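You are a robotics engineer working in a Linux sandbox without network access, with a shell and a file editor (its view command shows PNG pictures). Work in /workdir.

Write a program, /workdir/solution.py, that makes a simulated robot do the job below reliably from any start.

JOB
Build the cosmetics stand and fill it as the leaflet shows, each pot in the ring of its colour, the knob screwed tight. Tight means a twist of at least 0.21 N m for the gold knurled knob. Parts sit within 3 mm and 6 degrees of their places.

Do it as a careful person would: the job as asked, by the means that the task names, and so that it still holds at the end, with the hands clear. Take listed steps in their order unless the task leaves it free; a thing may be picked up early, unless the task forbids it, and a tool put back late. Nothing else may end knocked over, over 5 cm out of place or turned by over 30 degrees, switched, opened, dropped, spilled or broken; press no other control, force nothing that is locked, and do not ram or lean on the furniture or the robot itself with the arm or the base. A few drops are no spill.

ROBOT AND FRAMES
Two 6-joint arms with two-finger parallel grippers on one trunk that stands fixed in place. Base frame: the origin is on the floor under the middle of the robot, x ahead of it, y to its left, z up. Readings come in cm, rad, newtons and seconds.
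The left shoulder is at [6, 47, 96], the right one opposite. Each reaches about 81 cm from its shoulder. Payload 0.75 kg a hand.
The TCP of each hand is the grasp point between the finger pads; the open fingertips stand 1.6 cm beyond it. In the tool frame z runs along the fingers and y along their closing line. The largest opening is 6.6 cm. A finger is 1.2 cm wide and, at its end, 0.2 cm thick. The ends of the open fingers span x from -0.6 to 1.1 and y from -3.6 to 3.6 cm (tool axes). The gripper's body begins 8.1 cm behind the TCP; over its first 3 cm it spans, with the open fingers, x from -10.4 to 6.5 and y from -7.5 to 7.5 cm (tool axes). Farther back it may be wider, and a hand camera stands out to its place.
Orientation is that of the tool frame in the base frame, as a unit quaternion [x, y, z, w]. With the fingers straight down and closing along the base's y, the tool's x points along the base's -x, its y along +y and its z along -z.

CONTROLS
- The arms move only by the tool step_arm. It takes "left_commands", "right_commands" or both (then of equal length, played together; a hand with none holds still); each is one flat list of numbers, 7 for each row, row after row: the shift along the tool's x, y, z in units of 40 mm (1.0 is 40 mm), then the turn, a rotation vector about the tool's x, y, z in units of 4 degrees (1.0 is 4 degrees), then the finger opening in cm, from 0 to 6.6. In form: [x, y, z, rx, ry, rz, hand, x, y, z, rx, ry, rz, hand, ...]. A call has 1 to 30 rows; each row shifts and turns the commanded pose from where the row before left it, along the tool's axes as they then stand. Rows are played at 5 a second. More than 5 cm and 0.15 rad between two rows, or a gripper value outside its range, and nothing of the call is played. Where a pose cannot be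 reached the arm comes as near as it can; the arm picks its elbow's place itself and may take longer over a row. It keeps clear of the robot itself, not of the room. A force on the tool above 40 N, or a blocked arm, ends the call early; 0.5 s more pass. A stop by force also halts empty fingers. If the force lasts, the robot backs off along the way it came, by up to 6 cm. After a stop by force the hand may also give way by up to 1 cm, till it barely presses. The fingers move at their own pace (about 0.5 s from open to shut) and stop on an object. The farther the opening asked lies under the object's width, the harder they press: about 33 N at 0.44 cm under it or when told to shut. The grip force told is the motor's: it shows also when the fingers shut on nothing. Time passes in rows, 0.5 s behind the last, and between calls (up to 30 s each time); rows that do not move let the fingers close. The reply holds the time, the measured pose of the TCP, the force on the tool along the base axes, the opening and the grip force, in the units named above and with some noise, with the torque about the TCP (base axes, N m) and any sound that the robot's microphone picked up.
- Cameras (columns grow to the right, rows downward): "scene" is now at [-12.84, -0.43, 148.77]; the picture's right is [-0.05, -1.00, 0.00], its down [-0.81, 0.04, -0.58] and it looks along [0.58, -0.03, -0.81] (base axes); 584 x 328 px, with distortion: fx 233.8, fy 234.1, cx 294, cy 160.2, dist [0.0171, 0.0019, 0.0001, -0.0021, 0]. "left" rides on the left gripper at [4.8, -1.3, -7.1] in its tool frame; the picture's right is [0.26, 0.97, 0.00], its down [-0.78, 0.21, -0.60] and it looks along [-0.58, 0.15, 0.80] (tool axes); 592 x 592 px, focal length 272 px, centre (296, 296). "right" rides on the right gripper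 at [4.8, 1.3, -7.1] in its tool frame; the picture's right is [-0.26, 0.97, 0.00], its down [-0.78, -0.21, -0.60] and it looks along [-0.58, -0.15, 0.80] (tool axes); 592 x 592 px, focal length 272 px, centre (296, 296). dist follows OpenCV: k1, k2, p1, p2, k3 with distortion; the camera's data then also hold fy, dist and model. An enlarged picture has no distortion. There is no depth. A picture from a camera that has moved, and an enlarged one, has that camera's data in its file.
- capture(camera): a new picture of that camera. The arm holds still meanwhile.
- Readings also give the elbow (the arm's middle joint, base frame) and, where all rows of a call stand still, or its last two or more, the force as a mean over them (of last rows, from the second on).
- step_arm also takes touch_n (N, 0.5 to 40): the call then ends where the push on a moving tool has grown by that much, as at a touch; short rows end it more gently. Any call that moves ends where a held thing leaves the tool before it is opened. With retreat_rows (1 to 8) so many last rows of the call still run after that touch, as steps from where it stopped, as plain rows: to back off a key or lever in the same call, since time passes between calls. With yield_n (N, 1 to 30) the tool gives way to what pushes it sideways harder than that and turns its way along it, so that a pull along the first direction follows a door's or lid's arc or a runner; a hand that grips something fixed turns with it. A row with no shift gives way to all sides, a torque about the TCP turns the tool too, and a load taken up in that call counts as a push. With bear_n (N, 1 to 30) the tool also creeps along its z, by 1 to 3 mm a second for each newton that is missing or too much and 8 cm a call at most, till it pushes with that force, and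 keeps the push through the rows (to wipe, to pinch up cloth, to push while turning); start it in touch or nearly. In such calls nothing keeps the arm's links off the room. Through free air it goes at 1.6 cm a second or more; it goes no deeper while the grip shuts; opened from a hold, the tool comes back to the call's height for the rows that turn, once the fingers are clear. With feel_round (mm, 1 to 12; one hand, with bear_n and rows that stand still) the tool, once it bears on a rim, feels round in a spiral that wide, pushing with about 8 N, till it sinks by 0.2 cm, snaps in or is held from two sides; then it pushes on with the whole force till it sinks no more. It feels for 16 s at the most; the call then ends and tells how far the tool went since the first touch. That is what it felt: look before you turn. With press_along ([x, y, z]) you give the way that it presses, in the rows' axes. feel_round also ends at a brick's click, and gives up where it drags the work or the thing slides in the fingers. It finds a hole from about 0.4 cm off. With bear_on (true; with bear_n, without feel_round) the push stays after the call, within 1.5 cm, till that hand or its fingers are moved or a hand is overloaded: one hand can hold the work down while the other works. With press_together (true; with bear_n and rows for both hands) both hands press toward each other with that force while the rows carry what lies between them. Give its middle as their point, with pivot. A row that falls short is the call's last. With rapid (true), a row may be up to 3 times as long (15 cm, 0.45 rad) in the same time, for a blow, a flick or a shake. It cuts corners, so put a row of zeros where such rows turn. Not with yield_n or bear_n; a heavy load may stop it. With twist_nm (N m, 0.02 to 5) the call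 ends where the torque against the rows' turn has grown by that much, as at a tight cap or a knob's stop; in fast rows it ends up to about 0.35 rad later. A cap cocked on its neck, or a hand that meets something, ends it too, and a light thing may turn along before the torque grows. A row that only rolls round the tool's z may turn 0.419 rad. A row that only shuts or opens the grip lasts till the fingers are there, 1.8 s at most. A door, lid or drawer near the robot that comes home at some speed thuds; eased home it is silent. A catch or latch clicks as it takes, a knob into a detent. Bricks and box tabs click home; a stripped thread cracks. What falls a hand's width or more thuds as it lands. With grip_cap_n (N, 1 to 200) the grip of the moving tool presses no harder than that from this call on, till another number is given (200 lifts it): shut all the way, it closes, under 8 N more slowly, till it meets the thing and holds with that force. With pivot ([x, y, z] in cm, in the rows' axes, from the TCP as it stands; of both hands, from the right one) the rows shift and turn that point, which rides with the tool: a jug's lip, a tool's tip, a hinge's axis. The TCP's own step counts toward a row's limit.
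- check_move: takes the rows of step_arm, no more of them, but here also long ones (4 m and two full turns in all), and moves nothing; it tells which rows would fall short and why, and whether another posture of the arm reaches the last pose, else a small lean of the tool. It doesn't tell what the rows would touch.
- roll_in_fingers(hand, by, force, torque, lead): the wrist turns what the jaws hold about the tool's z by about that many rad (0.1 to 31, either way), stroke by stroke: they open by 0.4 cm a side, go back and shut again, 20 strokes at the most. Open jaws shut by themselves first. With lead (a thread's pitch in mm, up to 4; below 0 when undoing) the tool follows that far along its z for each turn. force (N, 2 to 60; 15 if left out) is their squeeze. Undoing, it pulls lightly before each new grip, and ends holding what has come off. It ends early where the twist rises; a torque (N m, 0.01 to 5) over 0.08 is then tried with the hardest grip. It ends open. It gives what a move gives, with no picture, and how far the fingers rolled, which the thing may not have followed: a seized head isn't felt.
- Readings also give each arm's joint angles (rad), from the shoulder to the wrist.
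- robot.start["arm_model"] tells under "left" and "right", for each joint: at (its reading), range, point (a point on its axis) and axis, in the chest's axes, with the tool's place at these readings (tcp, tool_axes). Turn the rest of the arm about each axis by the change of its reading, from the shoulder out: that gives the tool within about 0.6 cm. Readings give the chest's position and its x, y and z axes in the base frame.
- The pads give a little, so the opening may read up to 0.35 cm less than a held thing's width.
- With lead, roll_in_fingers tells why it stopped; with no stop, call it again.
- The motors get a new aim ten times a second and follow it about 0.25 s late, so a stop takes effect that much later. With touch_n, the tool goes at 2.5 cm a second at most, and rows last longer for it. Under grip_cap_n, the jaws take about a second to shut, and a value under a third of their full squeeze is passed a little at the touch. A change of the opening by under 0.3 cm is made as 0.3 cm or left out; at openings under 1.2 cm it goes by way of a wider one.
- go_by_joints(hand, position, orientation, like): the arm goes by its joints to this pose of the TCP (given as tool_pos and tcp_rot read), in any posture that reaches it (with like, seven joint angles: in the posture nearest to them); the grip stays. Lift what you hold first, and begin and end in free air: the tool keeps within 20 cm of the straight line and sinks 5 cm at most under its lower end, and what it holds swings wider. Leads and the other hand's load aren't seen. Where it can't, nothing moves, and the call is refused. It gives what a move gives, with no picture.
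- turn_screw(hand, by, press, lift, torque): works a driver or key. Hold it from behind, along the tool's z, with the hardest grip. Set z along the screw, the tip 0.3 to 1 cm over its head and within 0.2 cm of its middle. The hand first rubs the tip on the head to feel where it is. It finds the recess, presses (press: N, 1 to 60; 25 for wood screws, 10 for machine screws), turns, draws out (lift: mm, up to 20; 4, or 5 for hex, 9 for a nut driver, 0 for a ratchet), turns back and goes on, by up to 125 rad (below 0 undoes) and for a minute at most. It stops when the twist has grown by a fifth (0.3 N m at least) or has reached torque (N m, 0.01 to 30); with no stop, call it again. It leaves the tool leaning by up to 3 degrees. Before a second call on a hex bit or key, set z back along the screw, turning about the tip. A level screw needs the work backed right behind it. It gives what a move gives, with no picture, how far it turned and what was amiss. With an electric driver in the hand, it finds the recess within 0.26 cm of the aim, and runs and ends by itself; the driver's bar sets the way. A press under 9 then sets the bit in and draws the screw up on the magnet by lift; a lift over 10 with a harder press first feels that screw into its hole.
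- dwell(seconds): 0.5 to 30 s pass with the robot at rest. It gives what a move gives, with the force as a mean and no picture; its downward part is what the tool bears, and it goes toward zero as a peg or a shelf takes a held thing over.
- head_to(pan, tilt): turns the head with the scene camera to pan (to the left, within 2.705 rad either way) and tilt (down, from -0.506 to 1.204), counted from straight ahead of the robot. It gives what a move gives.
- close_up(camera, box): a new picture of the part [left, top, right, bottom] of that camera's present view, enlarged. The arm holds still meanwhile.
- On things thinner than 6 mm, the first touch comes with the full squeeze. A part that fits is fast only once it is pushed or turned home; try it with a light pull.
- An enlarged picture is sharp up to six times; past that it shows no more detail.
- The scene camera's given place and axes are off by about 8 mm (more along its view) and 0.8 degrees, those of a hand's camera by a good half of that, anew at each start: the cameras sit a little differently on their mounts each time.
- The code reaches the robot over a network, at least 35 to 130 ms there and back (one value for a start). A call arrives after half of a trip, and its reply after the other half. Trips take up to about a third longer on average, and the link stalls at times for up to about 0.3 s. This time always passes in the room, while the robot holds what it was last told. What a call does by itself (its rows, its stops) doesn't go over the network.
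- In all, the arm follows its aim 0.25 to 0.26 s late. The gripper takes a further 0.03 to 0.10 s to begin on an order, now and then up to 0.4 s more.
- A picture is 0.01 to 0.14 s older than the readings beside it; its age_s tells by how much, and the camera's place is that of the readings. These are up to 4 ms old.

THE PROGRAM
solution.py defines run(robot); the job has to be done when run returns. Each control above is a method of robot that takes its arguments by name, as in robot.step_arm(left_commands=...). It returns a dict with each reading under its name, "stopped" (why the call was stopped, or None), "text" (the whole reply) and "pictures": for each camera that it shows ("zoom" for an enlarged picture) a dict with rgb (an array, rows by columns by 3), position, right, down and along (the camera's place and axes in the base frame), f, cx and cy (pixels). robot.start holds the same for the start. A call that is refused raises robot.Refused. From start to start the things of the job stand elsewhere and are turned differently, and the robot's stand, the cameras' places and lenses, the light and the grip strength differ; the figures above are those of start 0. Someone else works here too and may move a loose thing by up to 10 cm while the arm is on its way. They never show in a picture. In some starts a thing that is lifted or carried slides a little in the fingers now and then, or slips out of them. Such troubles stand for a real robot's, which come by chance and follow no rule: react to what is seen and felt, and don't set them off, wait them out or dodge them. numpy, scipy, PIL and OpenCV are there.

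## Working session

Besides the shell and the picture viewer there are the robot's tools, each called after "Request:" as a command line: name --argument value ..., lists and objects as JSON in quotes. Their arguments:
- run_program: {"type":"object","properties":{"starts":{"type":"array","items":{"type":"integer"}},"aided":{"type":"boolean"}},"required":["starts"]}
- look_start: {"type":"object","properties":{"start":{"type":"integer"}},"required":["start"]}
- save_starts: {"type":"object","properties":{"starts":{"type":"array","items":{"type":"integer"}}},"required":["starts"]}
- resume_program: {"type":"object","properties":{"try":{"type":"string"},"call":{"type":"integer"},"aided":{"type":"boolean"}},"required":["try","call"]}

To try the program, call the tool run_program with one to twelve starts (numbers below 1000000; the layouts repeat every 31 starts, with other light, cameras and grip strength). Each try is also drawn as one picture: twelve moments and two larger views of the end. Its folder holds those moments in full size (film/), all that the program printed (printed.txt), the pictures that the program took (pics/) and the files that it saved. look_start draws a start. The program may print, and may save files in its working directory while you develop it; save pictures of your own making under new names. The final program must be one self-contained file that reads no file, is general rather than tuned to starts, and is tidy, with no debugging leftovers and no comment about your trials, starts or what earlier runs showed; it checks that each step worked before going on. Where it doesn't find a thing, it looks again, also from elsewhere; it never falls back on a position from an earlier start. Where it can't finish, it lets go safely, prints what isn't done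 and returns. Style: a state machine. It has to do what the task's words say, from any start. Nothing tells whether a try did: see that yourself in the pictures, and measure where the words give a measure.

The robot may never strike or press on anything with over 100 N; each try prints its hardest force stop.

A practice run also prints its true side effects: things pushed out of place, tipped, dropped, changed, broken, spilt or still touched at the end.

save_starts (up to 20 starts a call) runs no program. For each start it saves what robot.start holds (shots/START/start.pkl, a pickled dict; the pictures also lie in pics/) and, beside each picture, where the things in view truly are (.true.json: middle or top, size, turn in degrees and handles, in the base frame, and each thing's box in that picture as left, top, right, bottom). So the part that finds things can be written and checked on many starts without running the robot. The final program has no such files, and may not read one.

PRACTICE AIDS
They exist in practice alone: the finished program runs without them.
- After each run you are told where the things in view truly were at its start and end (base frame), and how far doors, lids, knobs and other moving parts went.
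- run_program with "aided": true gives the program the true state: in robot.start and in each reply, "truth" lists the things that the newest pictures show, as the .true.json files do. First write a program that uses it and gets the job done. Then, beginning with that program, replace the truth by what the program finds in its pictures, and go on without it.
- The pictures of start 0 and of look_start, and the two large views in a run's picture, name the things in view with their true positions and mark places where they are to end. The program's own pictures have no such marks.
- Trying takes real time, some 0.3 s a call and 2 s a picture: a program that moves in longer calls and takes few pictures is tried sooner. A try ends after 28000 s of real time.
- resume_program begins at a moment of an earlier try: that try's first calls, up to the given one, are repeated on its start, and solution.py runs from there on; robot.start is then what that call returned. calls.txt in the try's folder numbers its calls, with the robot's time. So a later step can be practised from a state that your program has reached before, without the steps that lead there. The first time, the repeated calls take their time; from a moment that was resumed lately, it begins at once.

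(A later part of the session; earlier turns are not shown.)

```bash
cd /workdir && ls && wc -l src/*.py && cat dev/opt.py && cat build.sh
```

```text
build.sh
dev
mont.py
pics
rp.sh
runs
shots
solution.py
src
start0
v
   118 src/a_geom.py
   130 src/b_shape.py
   307 src/c_parts.py
   244 src/d_vision.py
   333 src/e_arm.py
   343 src/f_world.py
    58 src/g_cal.py
   422 src/h_plan.py
   685 src/i_job.py
  2640 total
OPT={}
#!/bin/sh
# build.sh [extra dev files...] -> solution.py
cd /workdir; cat src/*.py "$@" > solution.py; python3 -c "import ast;ast.parse(open('solution.py').read())"; wc -l solution.py
```

```bash
cd /workdir && cat src/h_plan.py
```

```text
# ------------------------------------------------------------------ planning

@dataclass(eq=False)
class Visit:
    """How an arm takes a part up from a pose, or leaves it there."""
    arm: Arm
    grip: Grip
    place: np.ndarray     # the part's pose, turned about its axis to suit the grip
    rise: float           # the loaded hand goes this far straight up from there, or comes down by it
    back: np.ndarray      # the empty hand goes this way from there, or comes by it
    opening: float
    cost: float

    @property
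    def tool(self):
        return self.place @ self.grip.tool

    @property
    def near(self):
        return shift(*self.back) @ self.tool

    @property
    def above(self):
        return shift(z=self.rise) @ self.tool


@dataclass(eq=False)
class Move:
    """A thing's way from one pose to another in one grip: onto the stand, or else onto the mat."""
    thing: Thing
    pick: Visit
    put: Visit
    onto_stand: bool

    @property
    def cost(self):
        return self.pick.grip.cost + 2 * self.thing.failures[self.pick.grip] + self.pick.cost + self.put.cost


def cheapest(options):
    return min(filter(None, options), key=lambda option: option.cost, default=None)


def line(tool, move, spacing=2.0):
    """Poses along a straight shift."""
    return np.array([shift(*part) @ tool for part in np.linspace(0 * move, move, int(norm(move) / spacing) + 2)])


class Planner:
    """Finds grips, moves and routes in the world as it is known."""

    LEAST_GAP, GOOD_GAP, ROUTE_GAP, STAND_GAP = 0.2, 0.75, 1.5, 3.0
    APPROACHES, GATE, LIFT = (7.0, 4.5), 2.2, 4.0

    def __init__(self, world, arms, picks=None):
        self.world, self.arms, self.picks = world, arms, {} if picks is None else picks

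    def solids(self, arm, *without):
        parked = [(Shape(other.bulk(other.park, Arm.OPEN)), np.eye(4)) for other in self.arms if other is not arm]
        return self.world.solids(without) + parked

    @staticmethod
    def gap(arm, postures, opening, solids, load=()):
        return World.clearance(np.concatenate([arm.bulk(q, opening, load) for q in postures]), solids)

    @staticmethod
    def strain(arm, tools):
        """How awkward each tool pose is: far out, with a twisted wrist or with one finger under the other."""
        q, span = arm.posture(tools), np.linalg.norm(arm.wrist(tools), axis=-1)
        cost = 0.2 * (span - 54).clip(0) + np.abs(q) @ (0, 0, 0, 0.5, 0, 0.3) + 10 * np.abs(tools[..., 2, 1])
        return np.where(arm.reaches(tools, 0.5), cost, np.inf)

    def way_in(self, arm, grip, place, rise, solids, body, loaded):
        """The best way for the empty hand to a part (its body) and away, given the gap that the loaded hand has."""
        tool, options = place @ grip.tool, []
        for way, room in product((-tool[:3, 2], UP), (1.6, 0.8)):
            back = next((way * far for far in self.APPROACHES if arm.reaches(line(tool, way * far)).all()), None)
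            if back is not None:
                opening = min(grip.width + room, Arm.OPEN)
                gap = min(loaded, self.gap(arm, arm.posture(line(tool, back)), opening, solids + body))
                if gap > self.LEAST_GAP:
                    cost = 4 * max(self.GOOD_GAP - gap, 0) + 0.4 * (self.APPROACHES[0] - norm(back))
                    options.append(Visit(arm, grip, place, rise, back, opening, cost))
                if gap > min(self.GOOD_GAP, loaded - 0.02):
                    break
        return cheapest(options)

    def visit(self, arm, thing, grip, place, rise):
        """The best way for an arm to hold a part at a place with this grip, or None."""
        places, best, solids = place @ thing.kind.turns, None, self.solids(arm, thing)
        tools = places @ grip.tool
        strains = np.maximum(self.strain(arm, tools), self.strain(arm, shift(z=rise) @ tools))
        for k in np.argsort(strains):
            if strains[k] >= (best.cost - 0.2 if best else np.inf):
                break
            loaded = self.gap(arm, arm.posture(line(tools[k], UP * rise)), grip.width, solids)
            if loaded > self.LEAST_GAP:
                option = self.way_in(arm, grip, places[k], rise, solids, [(thing.kind.shape, places[k])], loaded)
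                if option:
                    option.cost += strains[k]
                    best = cheapest([best, option])
        return best

    def pick(self, arm, thing, grip):
        if (arm, thing, grip) not in self.picks:
            clear = MAT + thing.kind.guides[0].top + self.GATE - thing.pose[2, 3]
            rise = max(clear, self.LIFT) if thing in self.world.strays else self.LIFT
            self.picks[arm, thing, grip] = self.visit(arm, thing, grip, thing.pose, rise)
        return self.picks[arm, thing, grip]

    def put(self, arm, thing, grip, seat):
        """The best way to a seat on the stand; the knob needs an upright tool to be turned."""
        if thing.kind is KNOB and lean_of(grip.tool) < 172 * DEG:
            return None
        place = shift(z=thing.kind.drop) @ self.world.foot.pose @ seat
        return self.visit(arm, thing, grip, place, thing.kind.depth - thing.kind.drop + self.GATE)

    def move(self, thing, put, onto_stand):
        """The best move of a thing, given what finds the way to its goal for an arm and a grip."""
        best = None
        for grip, arm in product(thing.kind.grips, self.arms):
            if not best or grip.cost < best.cost - 1:
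                pick = self.pick(arm, thing, grip)
                goal = pick and put(arm, grip)
                if goal:
                    best = cheapest([best, Move(thing, pick, goal, onto_stand)])
        return best

    def onto_stand(self, things):
        """For each free seat that can be served, the best move of one of the things to it."""
        moves = []
        for kind in dict.fromkeys(thing.kind for thing in things):
            alike = [thing for thing in things if thing.kind is kind]
            for seat in self.world.seats(kind):
                put = cache(lambda arm, grip: self.put(arm, alike[0], grip, seat))
                moves.append(cheapest(self.move(thing, put, True) for thing in alike))
        return list(filter(None, moves))

    # ---- moving the stand

    def distances(self, spots):
        return np.array([np.linalg.norm((spots - arm.base[:3, 3])[:, :2], axis=1) for arm in self.arms])

    def room(self, spots, *without):
        """How much room the stand would have all round at these places."""
        return np.linalg.norm((spots[:, None] - self.world.clutter(*without))[..., :2], axis=2).min(1) - FOOT.radius

    def open_spots(self, *without):
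        """The places to which the stand can go straight, and what speaks against each."""
        here, world = self.world.foot.pose[:3, 3], self.world
        grid = level_grid(np.arange(-9, 7.6, 1.5), np.arange(-30, 30.1, 1.5), 0).reshape(-1, 3)
        spots = np.r_[[here], apply(world.mat, grid)]
        points = (world.clutter(*without) - here)[:, :2]
        ways = (spots - here)[:, None, :2]
        along = ((points * ways).sum(2) / ((ways ** 2).sum(2) + 1e-9)).clip(0, 1)
        gaps = np.linalg.norm(points - along[..., None] * ways, axis=2)
        spots = spots[(gaps > np.minimum(FOOT.radius + 1.5, np.linalg.norm(points, axis=1) - 0.05)).all(1)]
        return spots, 0.05 * np.linalg.norm(spots - here, axis=1) - self.room(spots, *without).clip(max=self.STAND_GAP)

    def stand_spots(self, *without):
        """Of the open places for the stand: the best for both arms, and the best for each."""
        spots, toll = self.open_spots(*without)
        far = self.distances(spots)
        return [spots[np.argmin(cost + toll)] for cost in (far.max(0).clip(56), *np.abs(far - 48.5))]

    def side_spots(self):
        """The open places that lie nearest to some points all round the stand."""
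        spots, toll = self.open_spots()
        around = self.world.foot.pose[:3, 3] + [turn[:3, 0] * radius for turn in TURNS[::3] for radius in (4, 9)]
        return [spots[np.argmin(np.linalg.norm(spots - point, axis=1) + toll)] for point in around]

    def roomy_spot(self):
        """A place close to the stand's own at which it has room all round, and stays well on the mat."""
        moves = level_grid(np.arange(-1.2, 1.3, 0.6), np.arange(-1.2, 1.3, 0.6), 0).reshape(-1, 3)
        spots = self.world.foot.pose[:3, 3] + moves
        over_edge = np.array([self.world.off_mat(spot)[0] + 6 for spot in spots]).clip(0)
        return spots[np.argmin(0.4 * np.linalg.norm(moves, axis=1) + over_edge - self.room(spots).clip(max=self.STAND_GAP))]

    def stand_move(self, options, rise):
        """The first free one of some moves of the stand, each an arm, a grip and the places along the way."""
        foot = self.world.foot
        for arm, grip, places in [] if self.world.strays else options:
            room, solids = self.room(places[:, :3, 3]), self.solids(arm, foot)
            if room.min() > min(1.2, room[0] - 0.1):
                loaded = self.gap(arm, arm.posture(places @ grip.tool), grip.width, solids)
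                ends = [self.way_in(arm, grip, place, rise, solids, self.world.with_foot_at(
                    place @ inverse(places[0]) @ foot.pose).things(self.world.loose), loaded) for place in places[[0, -1]]]
                if all(ends):
                    return Move(foot, *ends, False)
        return None

    def haul(self, goal, lifters=()):
        """A move of the stand by its post; an arm that is not a lifter carries it by its waist and its wrist alone."""
        ends, options = np.array([self.world.foot.pose, goal]), []
        rise, spare = (3.4, 0.5) if self.world.is_light else (1.9, 2.5)
        turns = np.array([spin(a * DEG) for a in range(0, 360, 4)])
        for grip, arm in product(FOOT.grips, self.arms):
            tools = shift(z=rise) @ ends[:, None] @ turns @ grip.tool
            stretch = 0.0 if arm in lifters else np.ptp(np.linalg.norm(arm.wrist(tools), axis=-1), axis=0)
            cost = grip.cost + 2 * self.world.foot.failures[grip] + self.strain(arm, tools).max(0) + 2 * stretch
            cost[(stretch > 0.6) | ~arm.reaches(tools, spare).all(0)] = np.inf
            for k in np.argsort(cost)[:3]:
                if cost[k] < np.inf:
                    path = np.array([arm.arc(*tools[:, k], share) for share in np.linspace(0, 1, 11)])
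                    q = arm.posture(path)
                    if arm.reaches(path, 0.5).all() and np.abs(np.diff(q, axis=0)).max() < 0.8 and q[:, 4].min() > 0.5:
                        options.append((cost[k], arm, grip, shift(z=-rise) @ path @ inverse(grip.tool)))
        return self.stand_move((option[1:] for option in sorted(options, key=lambda option: option[0])), rise)

    def swings(self, goal):
        """The poses on the way to a goal to which a turn of one arm's waist brings the stand."""
        here = self.world.foot.pose[:3, 3]
        for share, arm in product((1, 0.6), self.arms):
            waist = arm.base[:3, 3]
            spot = waist + rot_z(share * (bearing(goal[:3, 3] - waist) - bearing(here - waist))) @ (here - waist)
            if norm(spot - goal[:3, 3]) < norm(here - goal[:3, 3]) - 1:
                yield pose(goal[:3, :3], spot)

    def push(self, goal):
        """A move of the stand by a push on its rim."""
        here = self.world.foot.pose
        way = (goal - here)[:3, 3]
        path = line(here @ spin(bearing(way) - yaw_of(here)), way)
        options = [(grip.cost + 2 * self.world.foot.failures[grip] + self.strain(arm, path @ grip.tool).max(),
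                    arm, grip, path) for grip, arm in product(PUSHES, self.arms)]
        return self.stand_move((option[1:] for option in sorted(options, key=lambda option: option[0])
                                if option[0] < np.inf), 0)

    def toward(self, goal):
        """A move of the stand to a pose, or else part of the way there; a heavy stand is first turned, then pushed."""
        here = self.world.foot.pose
        goals = [blend(here, goal, share) for share in (1, 0.8, 0.65, 0.5, 0.4, 0.3)]
        if self.world.is_light:
            far = self.distances(here[None, :3, 3])[:, 0]
            lifters = [arm for arm, distance in zip(self.arms, far) if distance < 70 - 2.5 * self.world.load]
            moves = chain((self.haul(goal, lifters) for goal in chain(goals, self.swings(goal))),
                          (self.haul(goal, self.arms) for goal in goals if len(lifters) < 2))
        elif apart(here, goal)[1] > 0.1:
            moves = (self.haul(pose(goal[:3, :3], spot)) for goal, spot in product(goals, (self.roomy_spot(), here[:3, 3])))
        else:
            moves = map(self.push, goals)
        return next(filter(None, moves), None)

    def gain(self, *without):
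        """How much nearer to the farther arm the stand could come, if some things were not in its way."""
        now, then = self.distances(np.array([self.world.foot.pose[:3, 3], self.stand_spots(*without)[0]])).max(0)
        return now - then

    def forward(self, things):
        """Moves that bring the stand to where both arms reach it best, or clear its way there."""
        world = self.world
        if self.gain() > 2.5:
            yield self.toward(pose(world.foot.pose[:3, :3], self.stand_spots()[0]))
        if self.gain(*world.loose) > 2.5:
            spot = self.stand_spots(*world.loose)[0]
            blocking = [t for t in world.loose if t.pose is not None and t.kind not in (DIVIDER, WASHER)
                        and norm((t.pose[:3, 3] - spot)[:2]) < FOOT.radius + 1.5 + t.kind.radius]
            yield cheapest(self.onto_stand([thing for thing in things if thing in blocking]))
            for thing in blocking if world.seated(COLUMN) else []:
                yield self.aside(thing, lambda then: norm(thing.pose[:3, 3] - spot) > FOOT.radius + 4 + thing.kind.radius)

    def other_stand(self, worth, spots, turns=(0,)):
        """A move of the stand toward the pose that is worth the most to a planner that sees it there, if anything."""
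        here, options = self.world.foot.pose, []
        places = [(spot, turns, 0.3) for spot in np.unique(spots, axis=0) if norm(spot - here[:3, 3]) > 2]
        for spot, angles, toll in [(self.roomy_spot(), list(filter(None, turns)), 0.0)] + places:
            picks = {}
            for turn in angles:
                goal = pose(rot_z(turn) @ here[:3, :3], spot)
                value = worth(Planner(self.world.with_foot_at(goal), self.arms, picks))
                if value > 0:
                    options.append((0.3 * abs(turn) + 0.01 * apart(here, goal)[0] + toll - value, goal))
        return next(filter(None, (self.toward(goal) for _, goal in sorted(options, key=lambda option: option[0]))), None)

    # ---- setting a part down elsewhere

    def rests(self, thing, may_lie):
        """Free poses on the mat or before it, well within an arm's reach: upright, or lying with the top not toward that arm."""
        world, kind = self.world, thing.kind
        if kind is WASHER:
            return []
        size = max(kind.radius, kind.height / 2 * may_lie)
        edge = MAT_HALF - max(kind.radius, kind.height / 2) - 1
        grid = level_grid(np.linspace(-edge[0], edge[0], 9), np.linspace(-edge[1], edge[1], 25), 0)
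        if size < 2.2:
            grid = np.r_[grid, grid[:1] * (0, 1, 0) + (-MAT_HALF[0] - 3.3, 0, TABLE - MAT)]
        spots = apply(world.mat, grid.reshape(-1, 3))
        room = np.linalg.norm((spots[:, None] - world.clutter(thing))[..., :2], axis=2).min(1)
        room = np.minimum(room, world.PLATFORM.distance(spots - world.platform[:3, 3]) - 3)
        room = np.minimum(room, np.linalg.norm(spots - world.foot.pose[:3, 3], axis=1) - FOOT.radius) - size
        far, upright, lying = self.distances(spots), [p for p in world.holders(kind) if not world.crowded(kind, p)], []
        for arm, distance in zip(self.arms, far):
            for cost in (np.abs(distance - 48), np.maximum(distance + 12, far.max(0)), np.abs(distance - 38)):
                cost = np.where(room > 2.5, cost - 2 * room.clip(max=7), np.inf)
                for _ in range(2):
                    k = cost.argmin()
                    if cost[k] < np.inf:
                        upright += [pose(rot_z(a), spots[k]) for a in ([0, 0.5, 1.0] if kind.folds else [0])]
                        for a in bearing(spots[k] - arm.base[:3, 3]) + np.array([0, 1.3, -1.3]):
                            rot = rot_z(a) @ rot_y(np.pi / 2)
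                            lying.append(pose(rot, spots[k] + UP * kind.radius - rot @ UP * kind.height / 2))
                    cost[np.linalg.norm(spots - spots[k], axis=1) < 6] = np.inf
        return upright + (lying if may_lie and kind.can_lie else [])

    def aside(self, thing, helps, may_lie=True):
        """A move of a thing to a place on the mat from which it helps, as judged by a planner that sees it there."""
        start = thing.pose
        for rest in self.rests(thing, may_lie and lean_of(thing.pose) > 1):
            move = self.move(thing, lambda arm, grip: self.visit(arm, thing, grip, rest, self.LIFT), False)
            if move:
                thing.pose = rest
                helped = helps(Planner(self.world, self.arms))
                thing.pose = start
                if helped:
                    return move
        return None

    def stand_up(self, thing):
        return self.aside(thing, lambda then: then.can_pick(thing), False)

    def from_hand(self, move, grip, may_seat):
        """A new goal for a part that is held in this grip: a seat if it may have one, or else a place on the mat."""
        world, thing, arm = self.world, move.thing, move.pick.arm
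        seats = world.seats(thing.kind) if may_seat and thing in world.due() else []
        options = [(put, True) for put in [cheapest(self.put(arm, thing, grip, seat) for seat in seats)]]
        rests = [move.pick.place] * (not thing.kind.can_lie and thing.kind is not WASHER) + self.rests(thing, True)
        for put, onto_stand in chain(options, ((self.visit(arm, thing, grip, r, self.LIFT), False) for r in rests)):
            if put and self.route(arm, arm.joints, arm.posture(put.above), grip.width, thing, inverse(grip.tool)):
                return Move(thing, move.pick, put, onto_stand)
        return None

    # ---- what to do next

    def can_pick(self, thing):
        return any(self.pick(arm, thing, grip) for grip, arm in product(thing.kind.grips, self.arms))

    def can_put(self, thing):
        return any(self.put(arm, thing, grip, seat)
                   for seat, grip, arm in product(self.world.seats(thing.kind), thing.kind.grips[:4], self.arms))

    def merit(self, things):
        return sum(1 - 0.08 * move.cost for move in self.onto_stand(things))

    def neighbours(self, thing):
        others = [t for t in self.world.loose if t is not thing and t.pose is not None]
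        return sorted(others, key=lambda t: apart(t.pose, thing.pose)[0])[:3]

    def next_moves(self, things):
        """Moves that bring one of the things nearer to its seat, the better ones first; None for those that fail."""
        if self.world.is_light:
            yield from self.forward(things)
        yield from sorted(self.onto_stand(things), key=lambda move: move.cost)
        kind, free = things[0].kind, [thing for thing in things if self.can_pick(thing)]
        standing = [thing for thing in free if lean_of(thing.pose) < 1]
        turns = np.arange(-180, 181, 30).clip(-170, 170) * DEG if kind.folds or kind in (*POTS, LIPSTICK) else [0]

        def progress(then):
            return (sum(map(then.can_pick, things)) - len(free) + then.can_put(things[0]) - self.can_put(things[0])
                    + then.merit(things))

        if standing:
            yield self.other_stand(lambda then: then.merit(standing), self.stand_spots(), turns)
        for thing in free:
            if thing not in standing:
                yield self.stand_up(thing)
                yield self.aside(thing, lambda then: then.onto_stand([thing]) or then.stand_up(thing))
            if self.can_put(thing):
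                yield self.aside(thing, lambda then: then.onto_stand([thing]))
            else:
                yield self.other_stand(lambda then: then.can_put(thing), self.stand_spots(), turns)
        for thing in things:
            for other in self.neighbours(thing):
                yield self.aside(other, lambda then: then.can_pick(thing) and thing not in free or then.onto_stand([thing]))
        yield self.other_stand(progress, self.side_spots())
        for other in self.neighbours(self.world.foot):
            yield self.aside(other, lambda then: then.other_stand(progress, then.stand_spots(), turns))

    # ---- routes

    def route(self, arm, start, goal, opening, thing=None, hold=None):
        """Postures that take an arm, with a thing that it may hold, up from its place, over the parts and down again."""
        solids = self.solids(arm, thing)
        above = solids + [(World.LAYER, self.world.mat)]
        load = np.insert(apply(hold, thing.kind.outline), 3, 0.2, axis=1) if thing else ()

        def length(*postures):
            return np.linalg.norm(np.diff(postures, axis=0) * (60, 60, 40, 20, 25, 15), axis=1).sum()

        def gap(a, b, among):
            return self.gap(arm, np.linspace(a, b, int(length(a, b) / 2.5) + 2), opening, among, load)

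        def ways_up(q, shifts):
            tool, least, found = arm.tool(q), min(gap(q, q, solids) - 0.2, self.ROUTE_GAP), []
            for move in shifts:
                raised = shift(*rot_z(q[0]) @ move) @ tool
                p = arm.posture(raised)
                if (not any(move) or arm.reaches(raised)) and gap(p, p, above) > self.ROUTE_GAP:
                    found.append((p, cache(lambda p=p: gap(q, p, solids) > least)))
            return found

        for shifts in (((0, -3, -8), (0,), (0, 4, 8, 13, 19, 26)), ((0, -5, -14), (-8, 0, 8), (0, 7, 15))):
            ends = product(ways_up(start, product(*shifts)), ways_up(goal, product(*shifts)))
            routes = [([start, a, *via, b, goal], free_a, free_b)
                      for (a, free_a), (b, free_b) in ends for via in ([], [arm.park])]
            for postures, free_a, free_b in sorted(routes, key=lambda route: length(*route[0])):
                over = zip(postures[1:-2], postures[2:-1])
                if free_a() and free_b() and all(gap(a, b, above) > self.ROUTE_GAP for a, b in over):
                    return [b for a, b in zip(postures, postures[1:]) if length(a, b) > 0.1] or [goal]
        return None

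    def has_routes(self, move):
        """Whether the arm finds its ways to a move's start, and on from there."""
        pick, put, arm = move.pick, move.put, move.pick.arm
        near, lifted, gate = arm.posture(np.array([pick.near, pick.above, put.above]))
        return bool(self.route(arm, arm.park, near, pick.opening) and (
            move.thing is self.world.foot
            or self.route(arm, lifted, gate, pick.grip.width, move.thing, inverse(pick.grip.tool))))

    def next_move(self, things):
        return next((move for move in self.next_moves(things) if move and self.has_routes(move)), None)
```

```bash
cd /workdir && cat src/c_parts.py
```

```text
# ------------------------------------------------------------------ the parts
# A part's frame stands at the middle of its base, with z up its axis.

TABLE, MAT = 74.0, 75.0
MAT_HALF = np.array([15.45, 38.95])
RACKS = np.array([(8.6, y, 0) for y in (-15.0, -19.0, -23.0, -27.0)])
RACK_HEIGHT = 1.5
RAILS = np.array([-2.2, 16.0, 0.7])
RING_CIRCLE, SOCKET_CIRCLE = 5.7, 5.0
PLATE, SQUARE_TOP, POST_TOP = 0.99, 10.19, 20.58
DIVIDER_MIDDLE = 5.24
FINGERTIP = 1.6


def diagonal(k, radius):
    return rot_z((k + 0.5) * np.pi / 2)[:2, 0] * radius


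def add_pan(s, inner, outer, plate, rim, under=0.0, bore=0.0):
    s.tube(bore, outer - under, 0, plate, outline=False)
    s.tube(inner, outer, under, rim)
    for r, z in ((outer, rim), (inner, rim), (inner, max(plate, 0.5)), (outer, under)):
        s.circle(r, z)


def add_ring(s, inner, outer, low, high, at=(0, 0), chamfer=0.1):
    s.tube(inner, outer, low, high - chamfer, at)
    s.tube(inner + chamfer, outer, low, high, at, outline=False)
    for r, z in ((outer, high), (outer, low), (inner, low), (inner + chamfer, high), (inner, high - chamfer)):
        s.circle(r, z, at)


def add_square_hub(s, low, high):
    s.box((-1.3, -1.3, low), (1.3, 1.3, high))
    s.square(0.655, high)


def ring_points(k):
    """Points on top of one of the foot's coloured rings."""
    a = np.linspace(0, 2 * np.pi, 40)
    return np.c_[diagonal(k, RING_CIRCLE) + 2.27 * np.c_[np.cos(a), np.sin(a)], np.full(40, 1.59)]


def pan_shape():
    """What of the foot looks the same however it is turned."""
    s = Shape()
    add_pan(s, 9.2, 9.5, PLATE, 2.08, 0.28)
    return s


def foot_shape():
    s = pan_shape()
    for k in range(4):
        add_ring(s, 2.064, 2.4, PLATE, 1.59, diagonal(k, RING_CIRCLE))
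        for side in (1, -1):
            s.box((8.32, side * 0.255, PLATE), (9.12, side * 0.54, 1.96), k, "top side")
    s.box((-0.478, -0.478, PLATE), (0.478, 0.478, SQUARE_TOP))
    s.tube(0, 0.426, SQUARE_TOP, 18.59)
    s.tube(0, 0.398, 18.59, POST_TOP - 0.13)
    s.tube(0, 0.3, 18.59, POST_TOP, outline=False)
    for r, z in ((0.426, 18.59), (0.398, POST_TOP - 0.13), (0.3, POST_TOP)):
        s.circle(r, z)
    s.paint("white", (2.0, PLATE), (9.0, PLATE))
    return s


def column_shape():
    s = Shape()
    add_square_hub(s, 0, 7.0)
    for k in range(4):
        for side in (1, -1):
            s.box((1.3, side * 0.244, 0), (1.99, side * 0.549, 7.0), k)
    s.paint("white", (0.85, 7.0), (1.2, 7.0))
    return s


def pot_shape(colour):
    s = Shape()
    s.tube(0, 2.0, 0, 4.08)
    s.tube(0, 1.85, 0, 4.2, outline=False)
    for r, z in ((2.0, 0.05), (2.0, 1.0), (2.0, 2.32), (2.0, 2.87), (1.85, 4.2)):
        s.circle(r, z)
    s.paint(colour, (0.5, 4.2), (1.8, 4.2))
    s.paint(colour, (2.0, 2.5), (2.0, 4.0))
    return s


def divider_shape():
    s = Shape()
    s.box((-3.8, -0.2, 0), (3.8, 0.2, 6.0))
    s.paints.append(("pale", np.array(list(product(np.linspace(-3.3, 3.3, 7), (-0.2, 0.2), (3.5, 4.5, 5.5, 6.0))))))
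    return s


def tray_shape():
    s = Shape()
    add_pan(s, 6.93, 7.2, 0.5, 1.0, 0.2, 0.6)
    for k in range(4):
        add_ring(s, 1.04, 1.345, 0.5, 2.1, diagonal(k, SOCKET_CIRCLE))
    add_square_hub(s, 0.5, 2.6)
    s.paint("white", (2.0, 0.5), (6.8, 0.5))
    return s


def lipstick_shape():
    s = Shape()
    s.tube(0, 1.0, 0, 7.1)
    s.tube(0, 0.89, 0, 7.2, outline=False)
    for r, z in ((1.0, 0), (1.0, 2.6), (0.89, 7.2)):
        s.circle(r, z)
    s.paint("gold", (1.0, 0.2), (1.0, 2.4))
    s.paint("red", (1.0, 2.8), (1.0, 7.1))
    return s


def spacer_shape():
    s = Shape()
    add_ring(s, 0.47, 1.1, 0, 6.6)
    s.paint("gold", (1.1, 0.1), (1.1, 6.5))
    return s


def washer_shape():
    s = Shape()
    add_ring(s, 0.44, 1.2, 0, 0.4, chamfer=0.07)
    s.paint("white", (0.65, 0.4), (1.05, 0.4))
    return s


def dish_shape():
    s = Shape()
    add_pan(s, 5.045, 5.305, 0.39, 1.39, 0.48, 0.47)
    add_ring(s, 0.47, 1.3, 0.39, 1.59)
    s.paint("pink", (1.7, 0.6), (4.85, 0.6))
    return s


def knob_shape():
    s = Shape()
    s.tube(0, 1.0, 0, 1.0)
    s.tube(0, 1.5, 1.0, 2.2)
    s.tube(0, 1.1, 2.2, 2.6, outline=False)
    for r, z in ((1.0, 0), (1.5, 1.0), (1.5, 2.2), (1.1, 2.6)):
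        s.circle(r, z)
    s.paint("gold", (1.5, 1.05), (1.5, 2.15))
    s.paint("gold", (1.45, 2.25), (0.9, 2.6))
    return s


def mat_shape():
    s = Shape()
    s.box((*-MAT_HALF, TABLE - MAT), (*MAT_HALF, 0), edges="top")
    return s


def racks_shape():
    """The dividers' racks, in the mat's frame."""
    s = Shape()
    for middle, y, _ in RACKS:
        for x in (middle - 2.65, middle + 2.65):
            for side in (1, -1):
                s.box((x - 0.55, y + side * 0.25, 0), (x + 0.55, y + side * 0.55, RACK_HEIGHT), edges="")
    return s


def rails_shape():
    """The rails that bear the washer, in its frame."""
    s = Shape()
    for side in (1, -1):
        s.box((side * 0.55, -1.9, -RAILS[2]), (side * 0.85, 1.9, 0), edges="")
    return s


def block(a, b):
    s = Shape()
    s.box(a, b, edges="")
    return s


def room_shapes():
    """The table, the walls of its alcove and the room that the leaflet takes, in the mat's frame."""
    return [block((-22.5, -62, -9), (49, 62, TABLE - MAT)), block((-22.5, -75, -9), (60, -61.5, 150)),
            block((-60, 61.5, -9), (60, 75, 150)), block((21, -36, -1), (49, 24, 30))]


def platform_shape():
    """The robot's own platform, in the base frame."""
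    return block((-30, -60, 70), (17.5, 60, 83))


@dataclass(eq=False)
class Grip:
    """A way to hold a part: the tool's pose in the part's frame, and the part's width there."""
    tool: np.ndarray
    width: float
    cost: float


def grips(width, height, bite, tilts, x=0.0, about=0.0, roll=0.0, cost=0.0):
    """Grips that cross the part's axis at a height, a bite behind the fingertips; the first tilt is the best."""
    return [Grip(shift(x, 0, height) @ spin(about * DEG) @ pose(rot_y(np.pi - t * DEG)) @ spin(roll * DEG)
                 @ shift(z=bite - FINGERTIP), width, cost + 0.3 * k) for k, t in enumerate(tilts)]


def flat_on_pads(hold):
    """The nearest pose in the tool's frame in which a part's middle plane lies between the pads."""
    across = hold[:3, 1] * np.sign(hold[1, 1])
    return pose(turn_onto(across, (0, 1, 0)) @ hold[:3, :3], hold[:3, 3] * (1, 0, 1))


@dataclass
class Guide:
    """What a part enters on its way down to its seat."""
    top: float            # its height over the foot's base
    x: float = 0.0        # where on its x axis the part enters it
    room: float = 0.0     # how far along that axis the part keeps from its seat meanwhile


@dataclass(eq=False)
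class Kind:
    name: str
    shape: Shape
    folds: int            # turns about its axis that leave it the same; 0 for a round part
    colour: str
    patch: tuple          # the height and the radius of what has that colour
    level: float          # the height of its seat on the stand
    guides: list
    grips: list
    can_lie: bool = False
    drop: float = 0.0     # how far over its seat it is let go
    squeeze: float = 200  # the hardest grip, in N, that it is given
    play: tuple = (0.07, 0.07, 0.4)   # how near the hand has to bring it over a guide

    @property
    def radius(self):
        return float(self.shape.bounds[1, 0])

    @property
    def half_width(self):
        return float(self.shape.bounds[1, 1])

    @property
    def height(self):
        return float(self.shape.bounds[1, 2])

    @property
    def middle(self):
        return UP * min(self.height / 2, self.patch[0])

    @property
    def turns(self):
        return TURNS[::len(TURNS) // (self.folds or len(TURNS))]

    @property
    def depth(self):
        """How far it goes down from the first guide to its seat."""
        return self.guides[0].top - self.level

    @property
    def misses(self):
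        """Poses, in its seat's frame, in which one of its ends stands beside its guide."""
        return [shift(guide.x) @ spin(turn) @ shift(-guide.x) for guide in self.guides if guide.x for turn in (-7 * DEG, 7 * DEG)]

    @cached_property
    def outline(self):
        """Some points all over it."""
        return self.shape.marks[::max(len(self.shape.marks) // 110, 1), :3]

    def turned_like(self, place, other):
        """A pose that is the same as place to this part, turned about its axis to be nearest to another."""
        turn = yaw_of(inverse(place) @ other)
        return place @ spin(turn - wrap(turn, 2 * np.pi / self.folds) if self.folds else turn)


TURNS = np.array([spin(a * DEG) for a in range(0, 360, 15)])
LYING = (55, 45, 62, -45, -55, 75, 90, -90, 110, -110, 125, -125)
ROUND_POST, SQUARE_POST = Guide(POST_TOP), Guide(SQUARE_TOP)
RING, SOCKET, GROOVE, LUGS = Guide(1.59), Guide(10.09), Guide(7.99, -3.5, 0.05), Guide(2.08, 3.5, -0.2)
FOOT = Kind("foot", foot_shape(), 4, "white", (1.0, 8.0), 0, [],
            grips(0.8, 19.2, 1.3, (30, 15, 45, 0, 58)) + grips(0.8, 20.2, 0.5, (15, 0, 30, 45), cost=2))
PUSHES = [grip for about in (0, 25, -25, 50, -50)
          for grip in grips(0.0, 0.95, 0.0, (40, 50, 30, 60), x=-10.6, about=about, cost=abs(about) / 50)]
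COLUMN = Kind("column", column_shape(), 4, "white", (7.0, 1.6), PLATE, [ROUND_POST, SQUARE_POST],
              grips(3.98, 5.5, 1.6, (57, 65, 73)) + grips(3.68, 5.5, 1.9, (57, 65, 73), about=45, cost=1.5)
              + grips(3.98, 5.5, 1.2, (30,) + LYING, cost=3), True)
POTS = [Kind(f"{colour} pot", pot_shape(colour), 0, colour, (3.8, 1.9), PLATE, [RING],
             grips(4.0, 3.2, 1.2, (30, 20, 42, 10, 52)) + grips(4.0, 2.7, 0.8, LYING, cost=2)
             + [grips(4.2, 2.1, 0.8, (90,), roll=roll, cost=6)[0] for roll in (90, -90)], True, squeeze=3.5)
        for colour in ("blue", "purple", "green", "yellow")]
DIVIDER = Kind("divider", divider_shape(), 2, "pink", (6.0, 1.0), PLATE, [GROOVE, LUGS],
               grips(0.4, 4.9, 1.4, (40, 50, 32, 60), x=-1.8) + grips(0.4, 5.1, 1.2, (40, 50, 60), x=-2.7, cost=2),
               play=(0.07, 0.025, 0.4))
TRAY = Kind("tray", tray_shape(), 4, "white", (0.5, 6.0), 7.99, [ROUND_POST, SQUARE_POST],
            grips(2.6, 1.95, 0.9, (35, 42, 28, 50)))
LIPSTICK = Kind("lipstick", lipstick_shape(), 0, "red", (4.9, 1.6), 8.49, [SOCKET],
                grips(2.0, 5.8, 1.3, (35, 25, 45, 12, 55, 65)) + grips(2.0, 5.2, 0.45, LYING, cost=2), True, squeeze=12)
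SPACER = Kind("spacer", spacer_shape(), 0, "gold", (3.3, 1.8), 10.59, [ROUND_POST],
              grips(2.2, 5.5, 1.3, (35, 45, 25, 55, 65, 75)) + grips(2.2, 5.0, 0.5, LYING, cost=2), True)
DISH = Kind("dish", dish_shape(), 0, "pink", (0.6, 4.8), 17.19, [ROUND_POST],
            grips(2.6, 1.4, 0.45, (28, 20, 36, 45, 52)))
WASHER = Kind("washer", washer_shape(), 0, "white", (0.4, 1.1), 18.79, [ROUND_POST],
              grips(2.4, 0.2, 0.3, (20, 10, 30, 40)), drop=0.7)
KNOB = Kind("knob", knob_shape(), 0, "gold", (1.8, 1.4), 19.19, [ROUND_POST],
            grips(3.0, 1.6, 0.9, (0,)) + grips(3.0, 1.6, 0.7, (30, 42, 52), cost=1), drop=0.8)
LEAFLET = [[COLUMN], POTS, [DIVIDER] * 4, [TRAY], [LIPSTICK] * 4, [SPACER], [DISH], [WASHER], [KNOB]]
```

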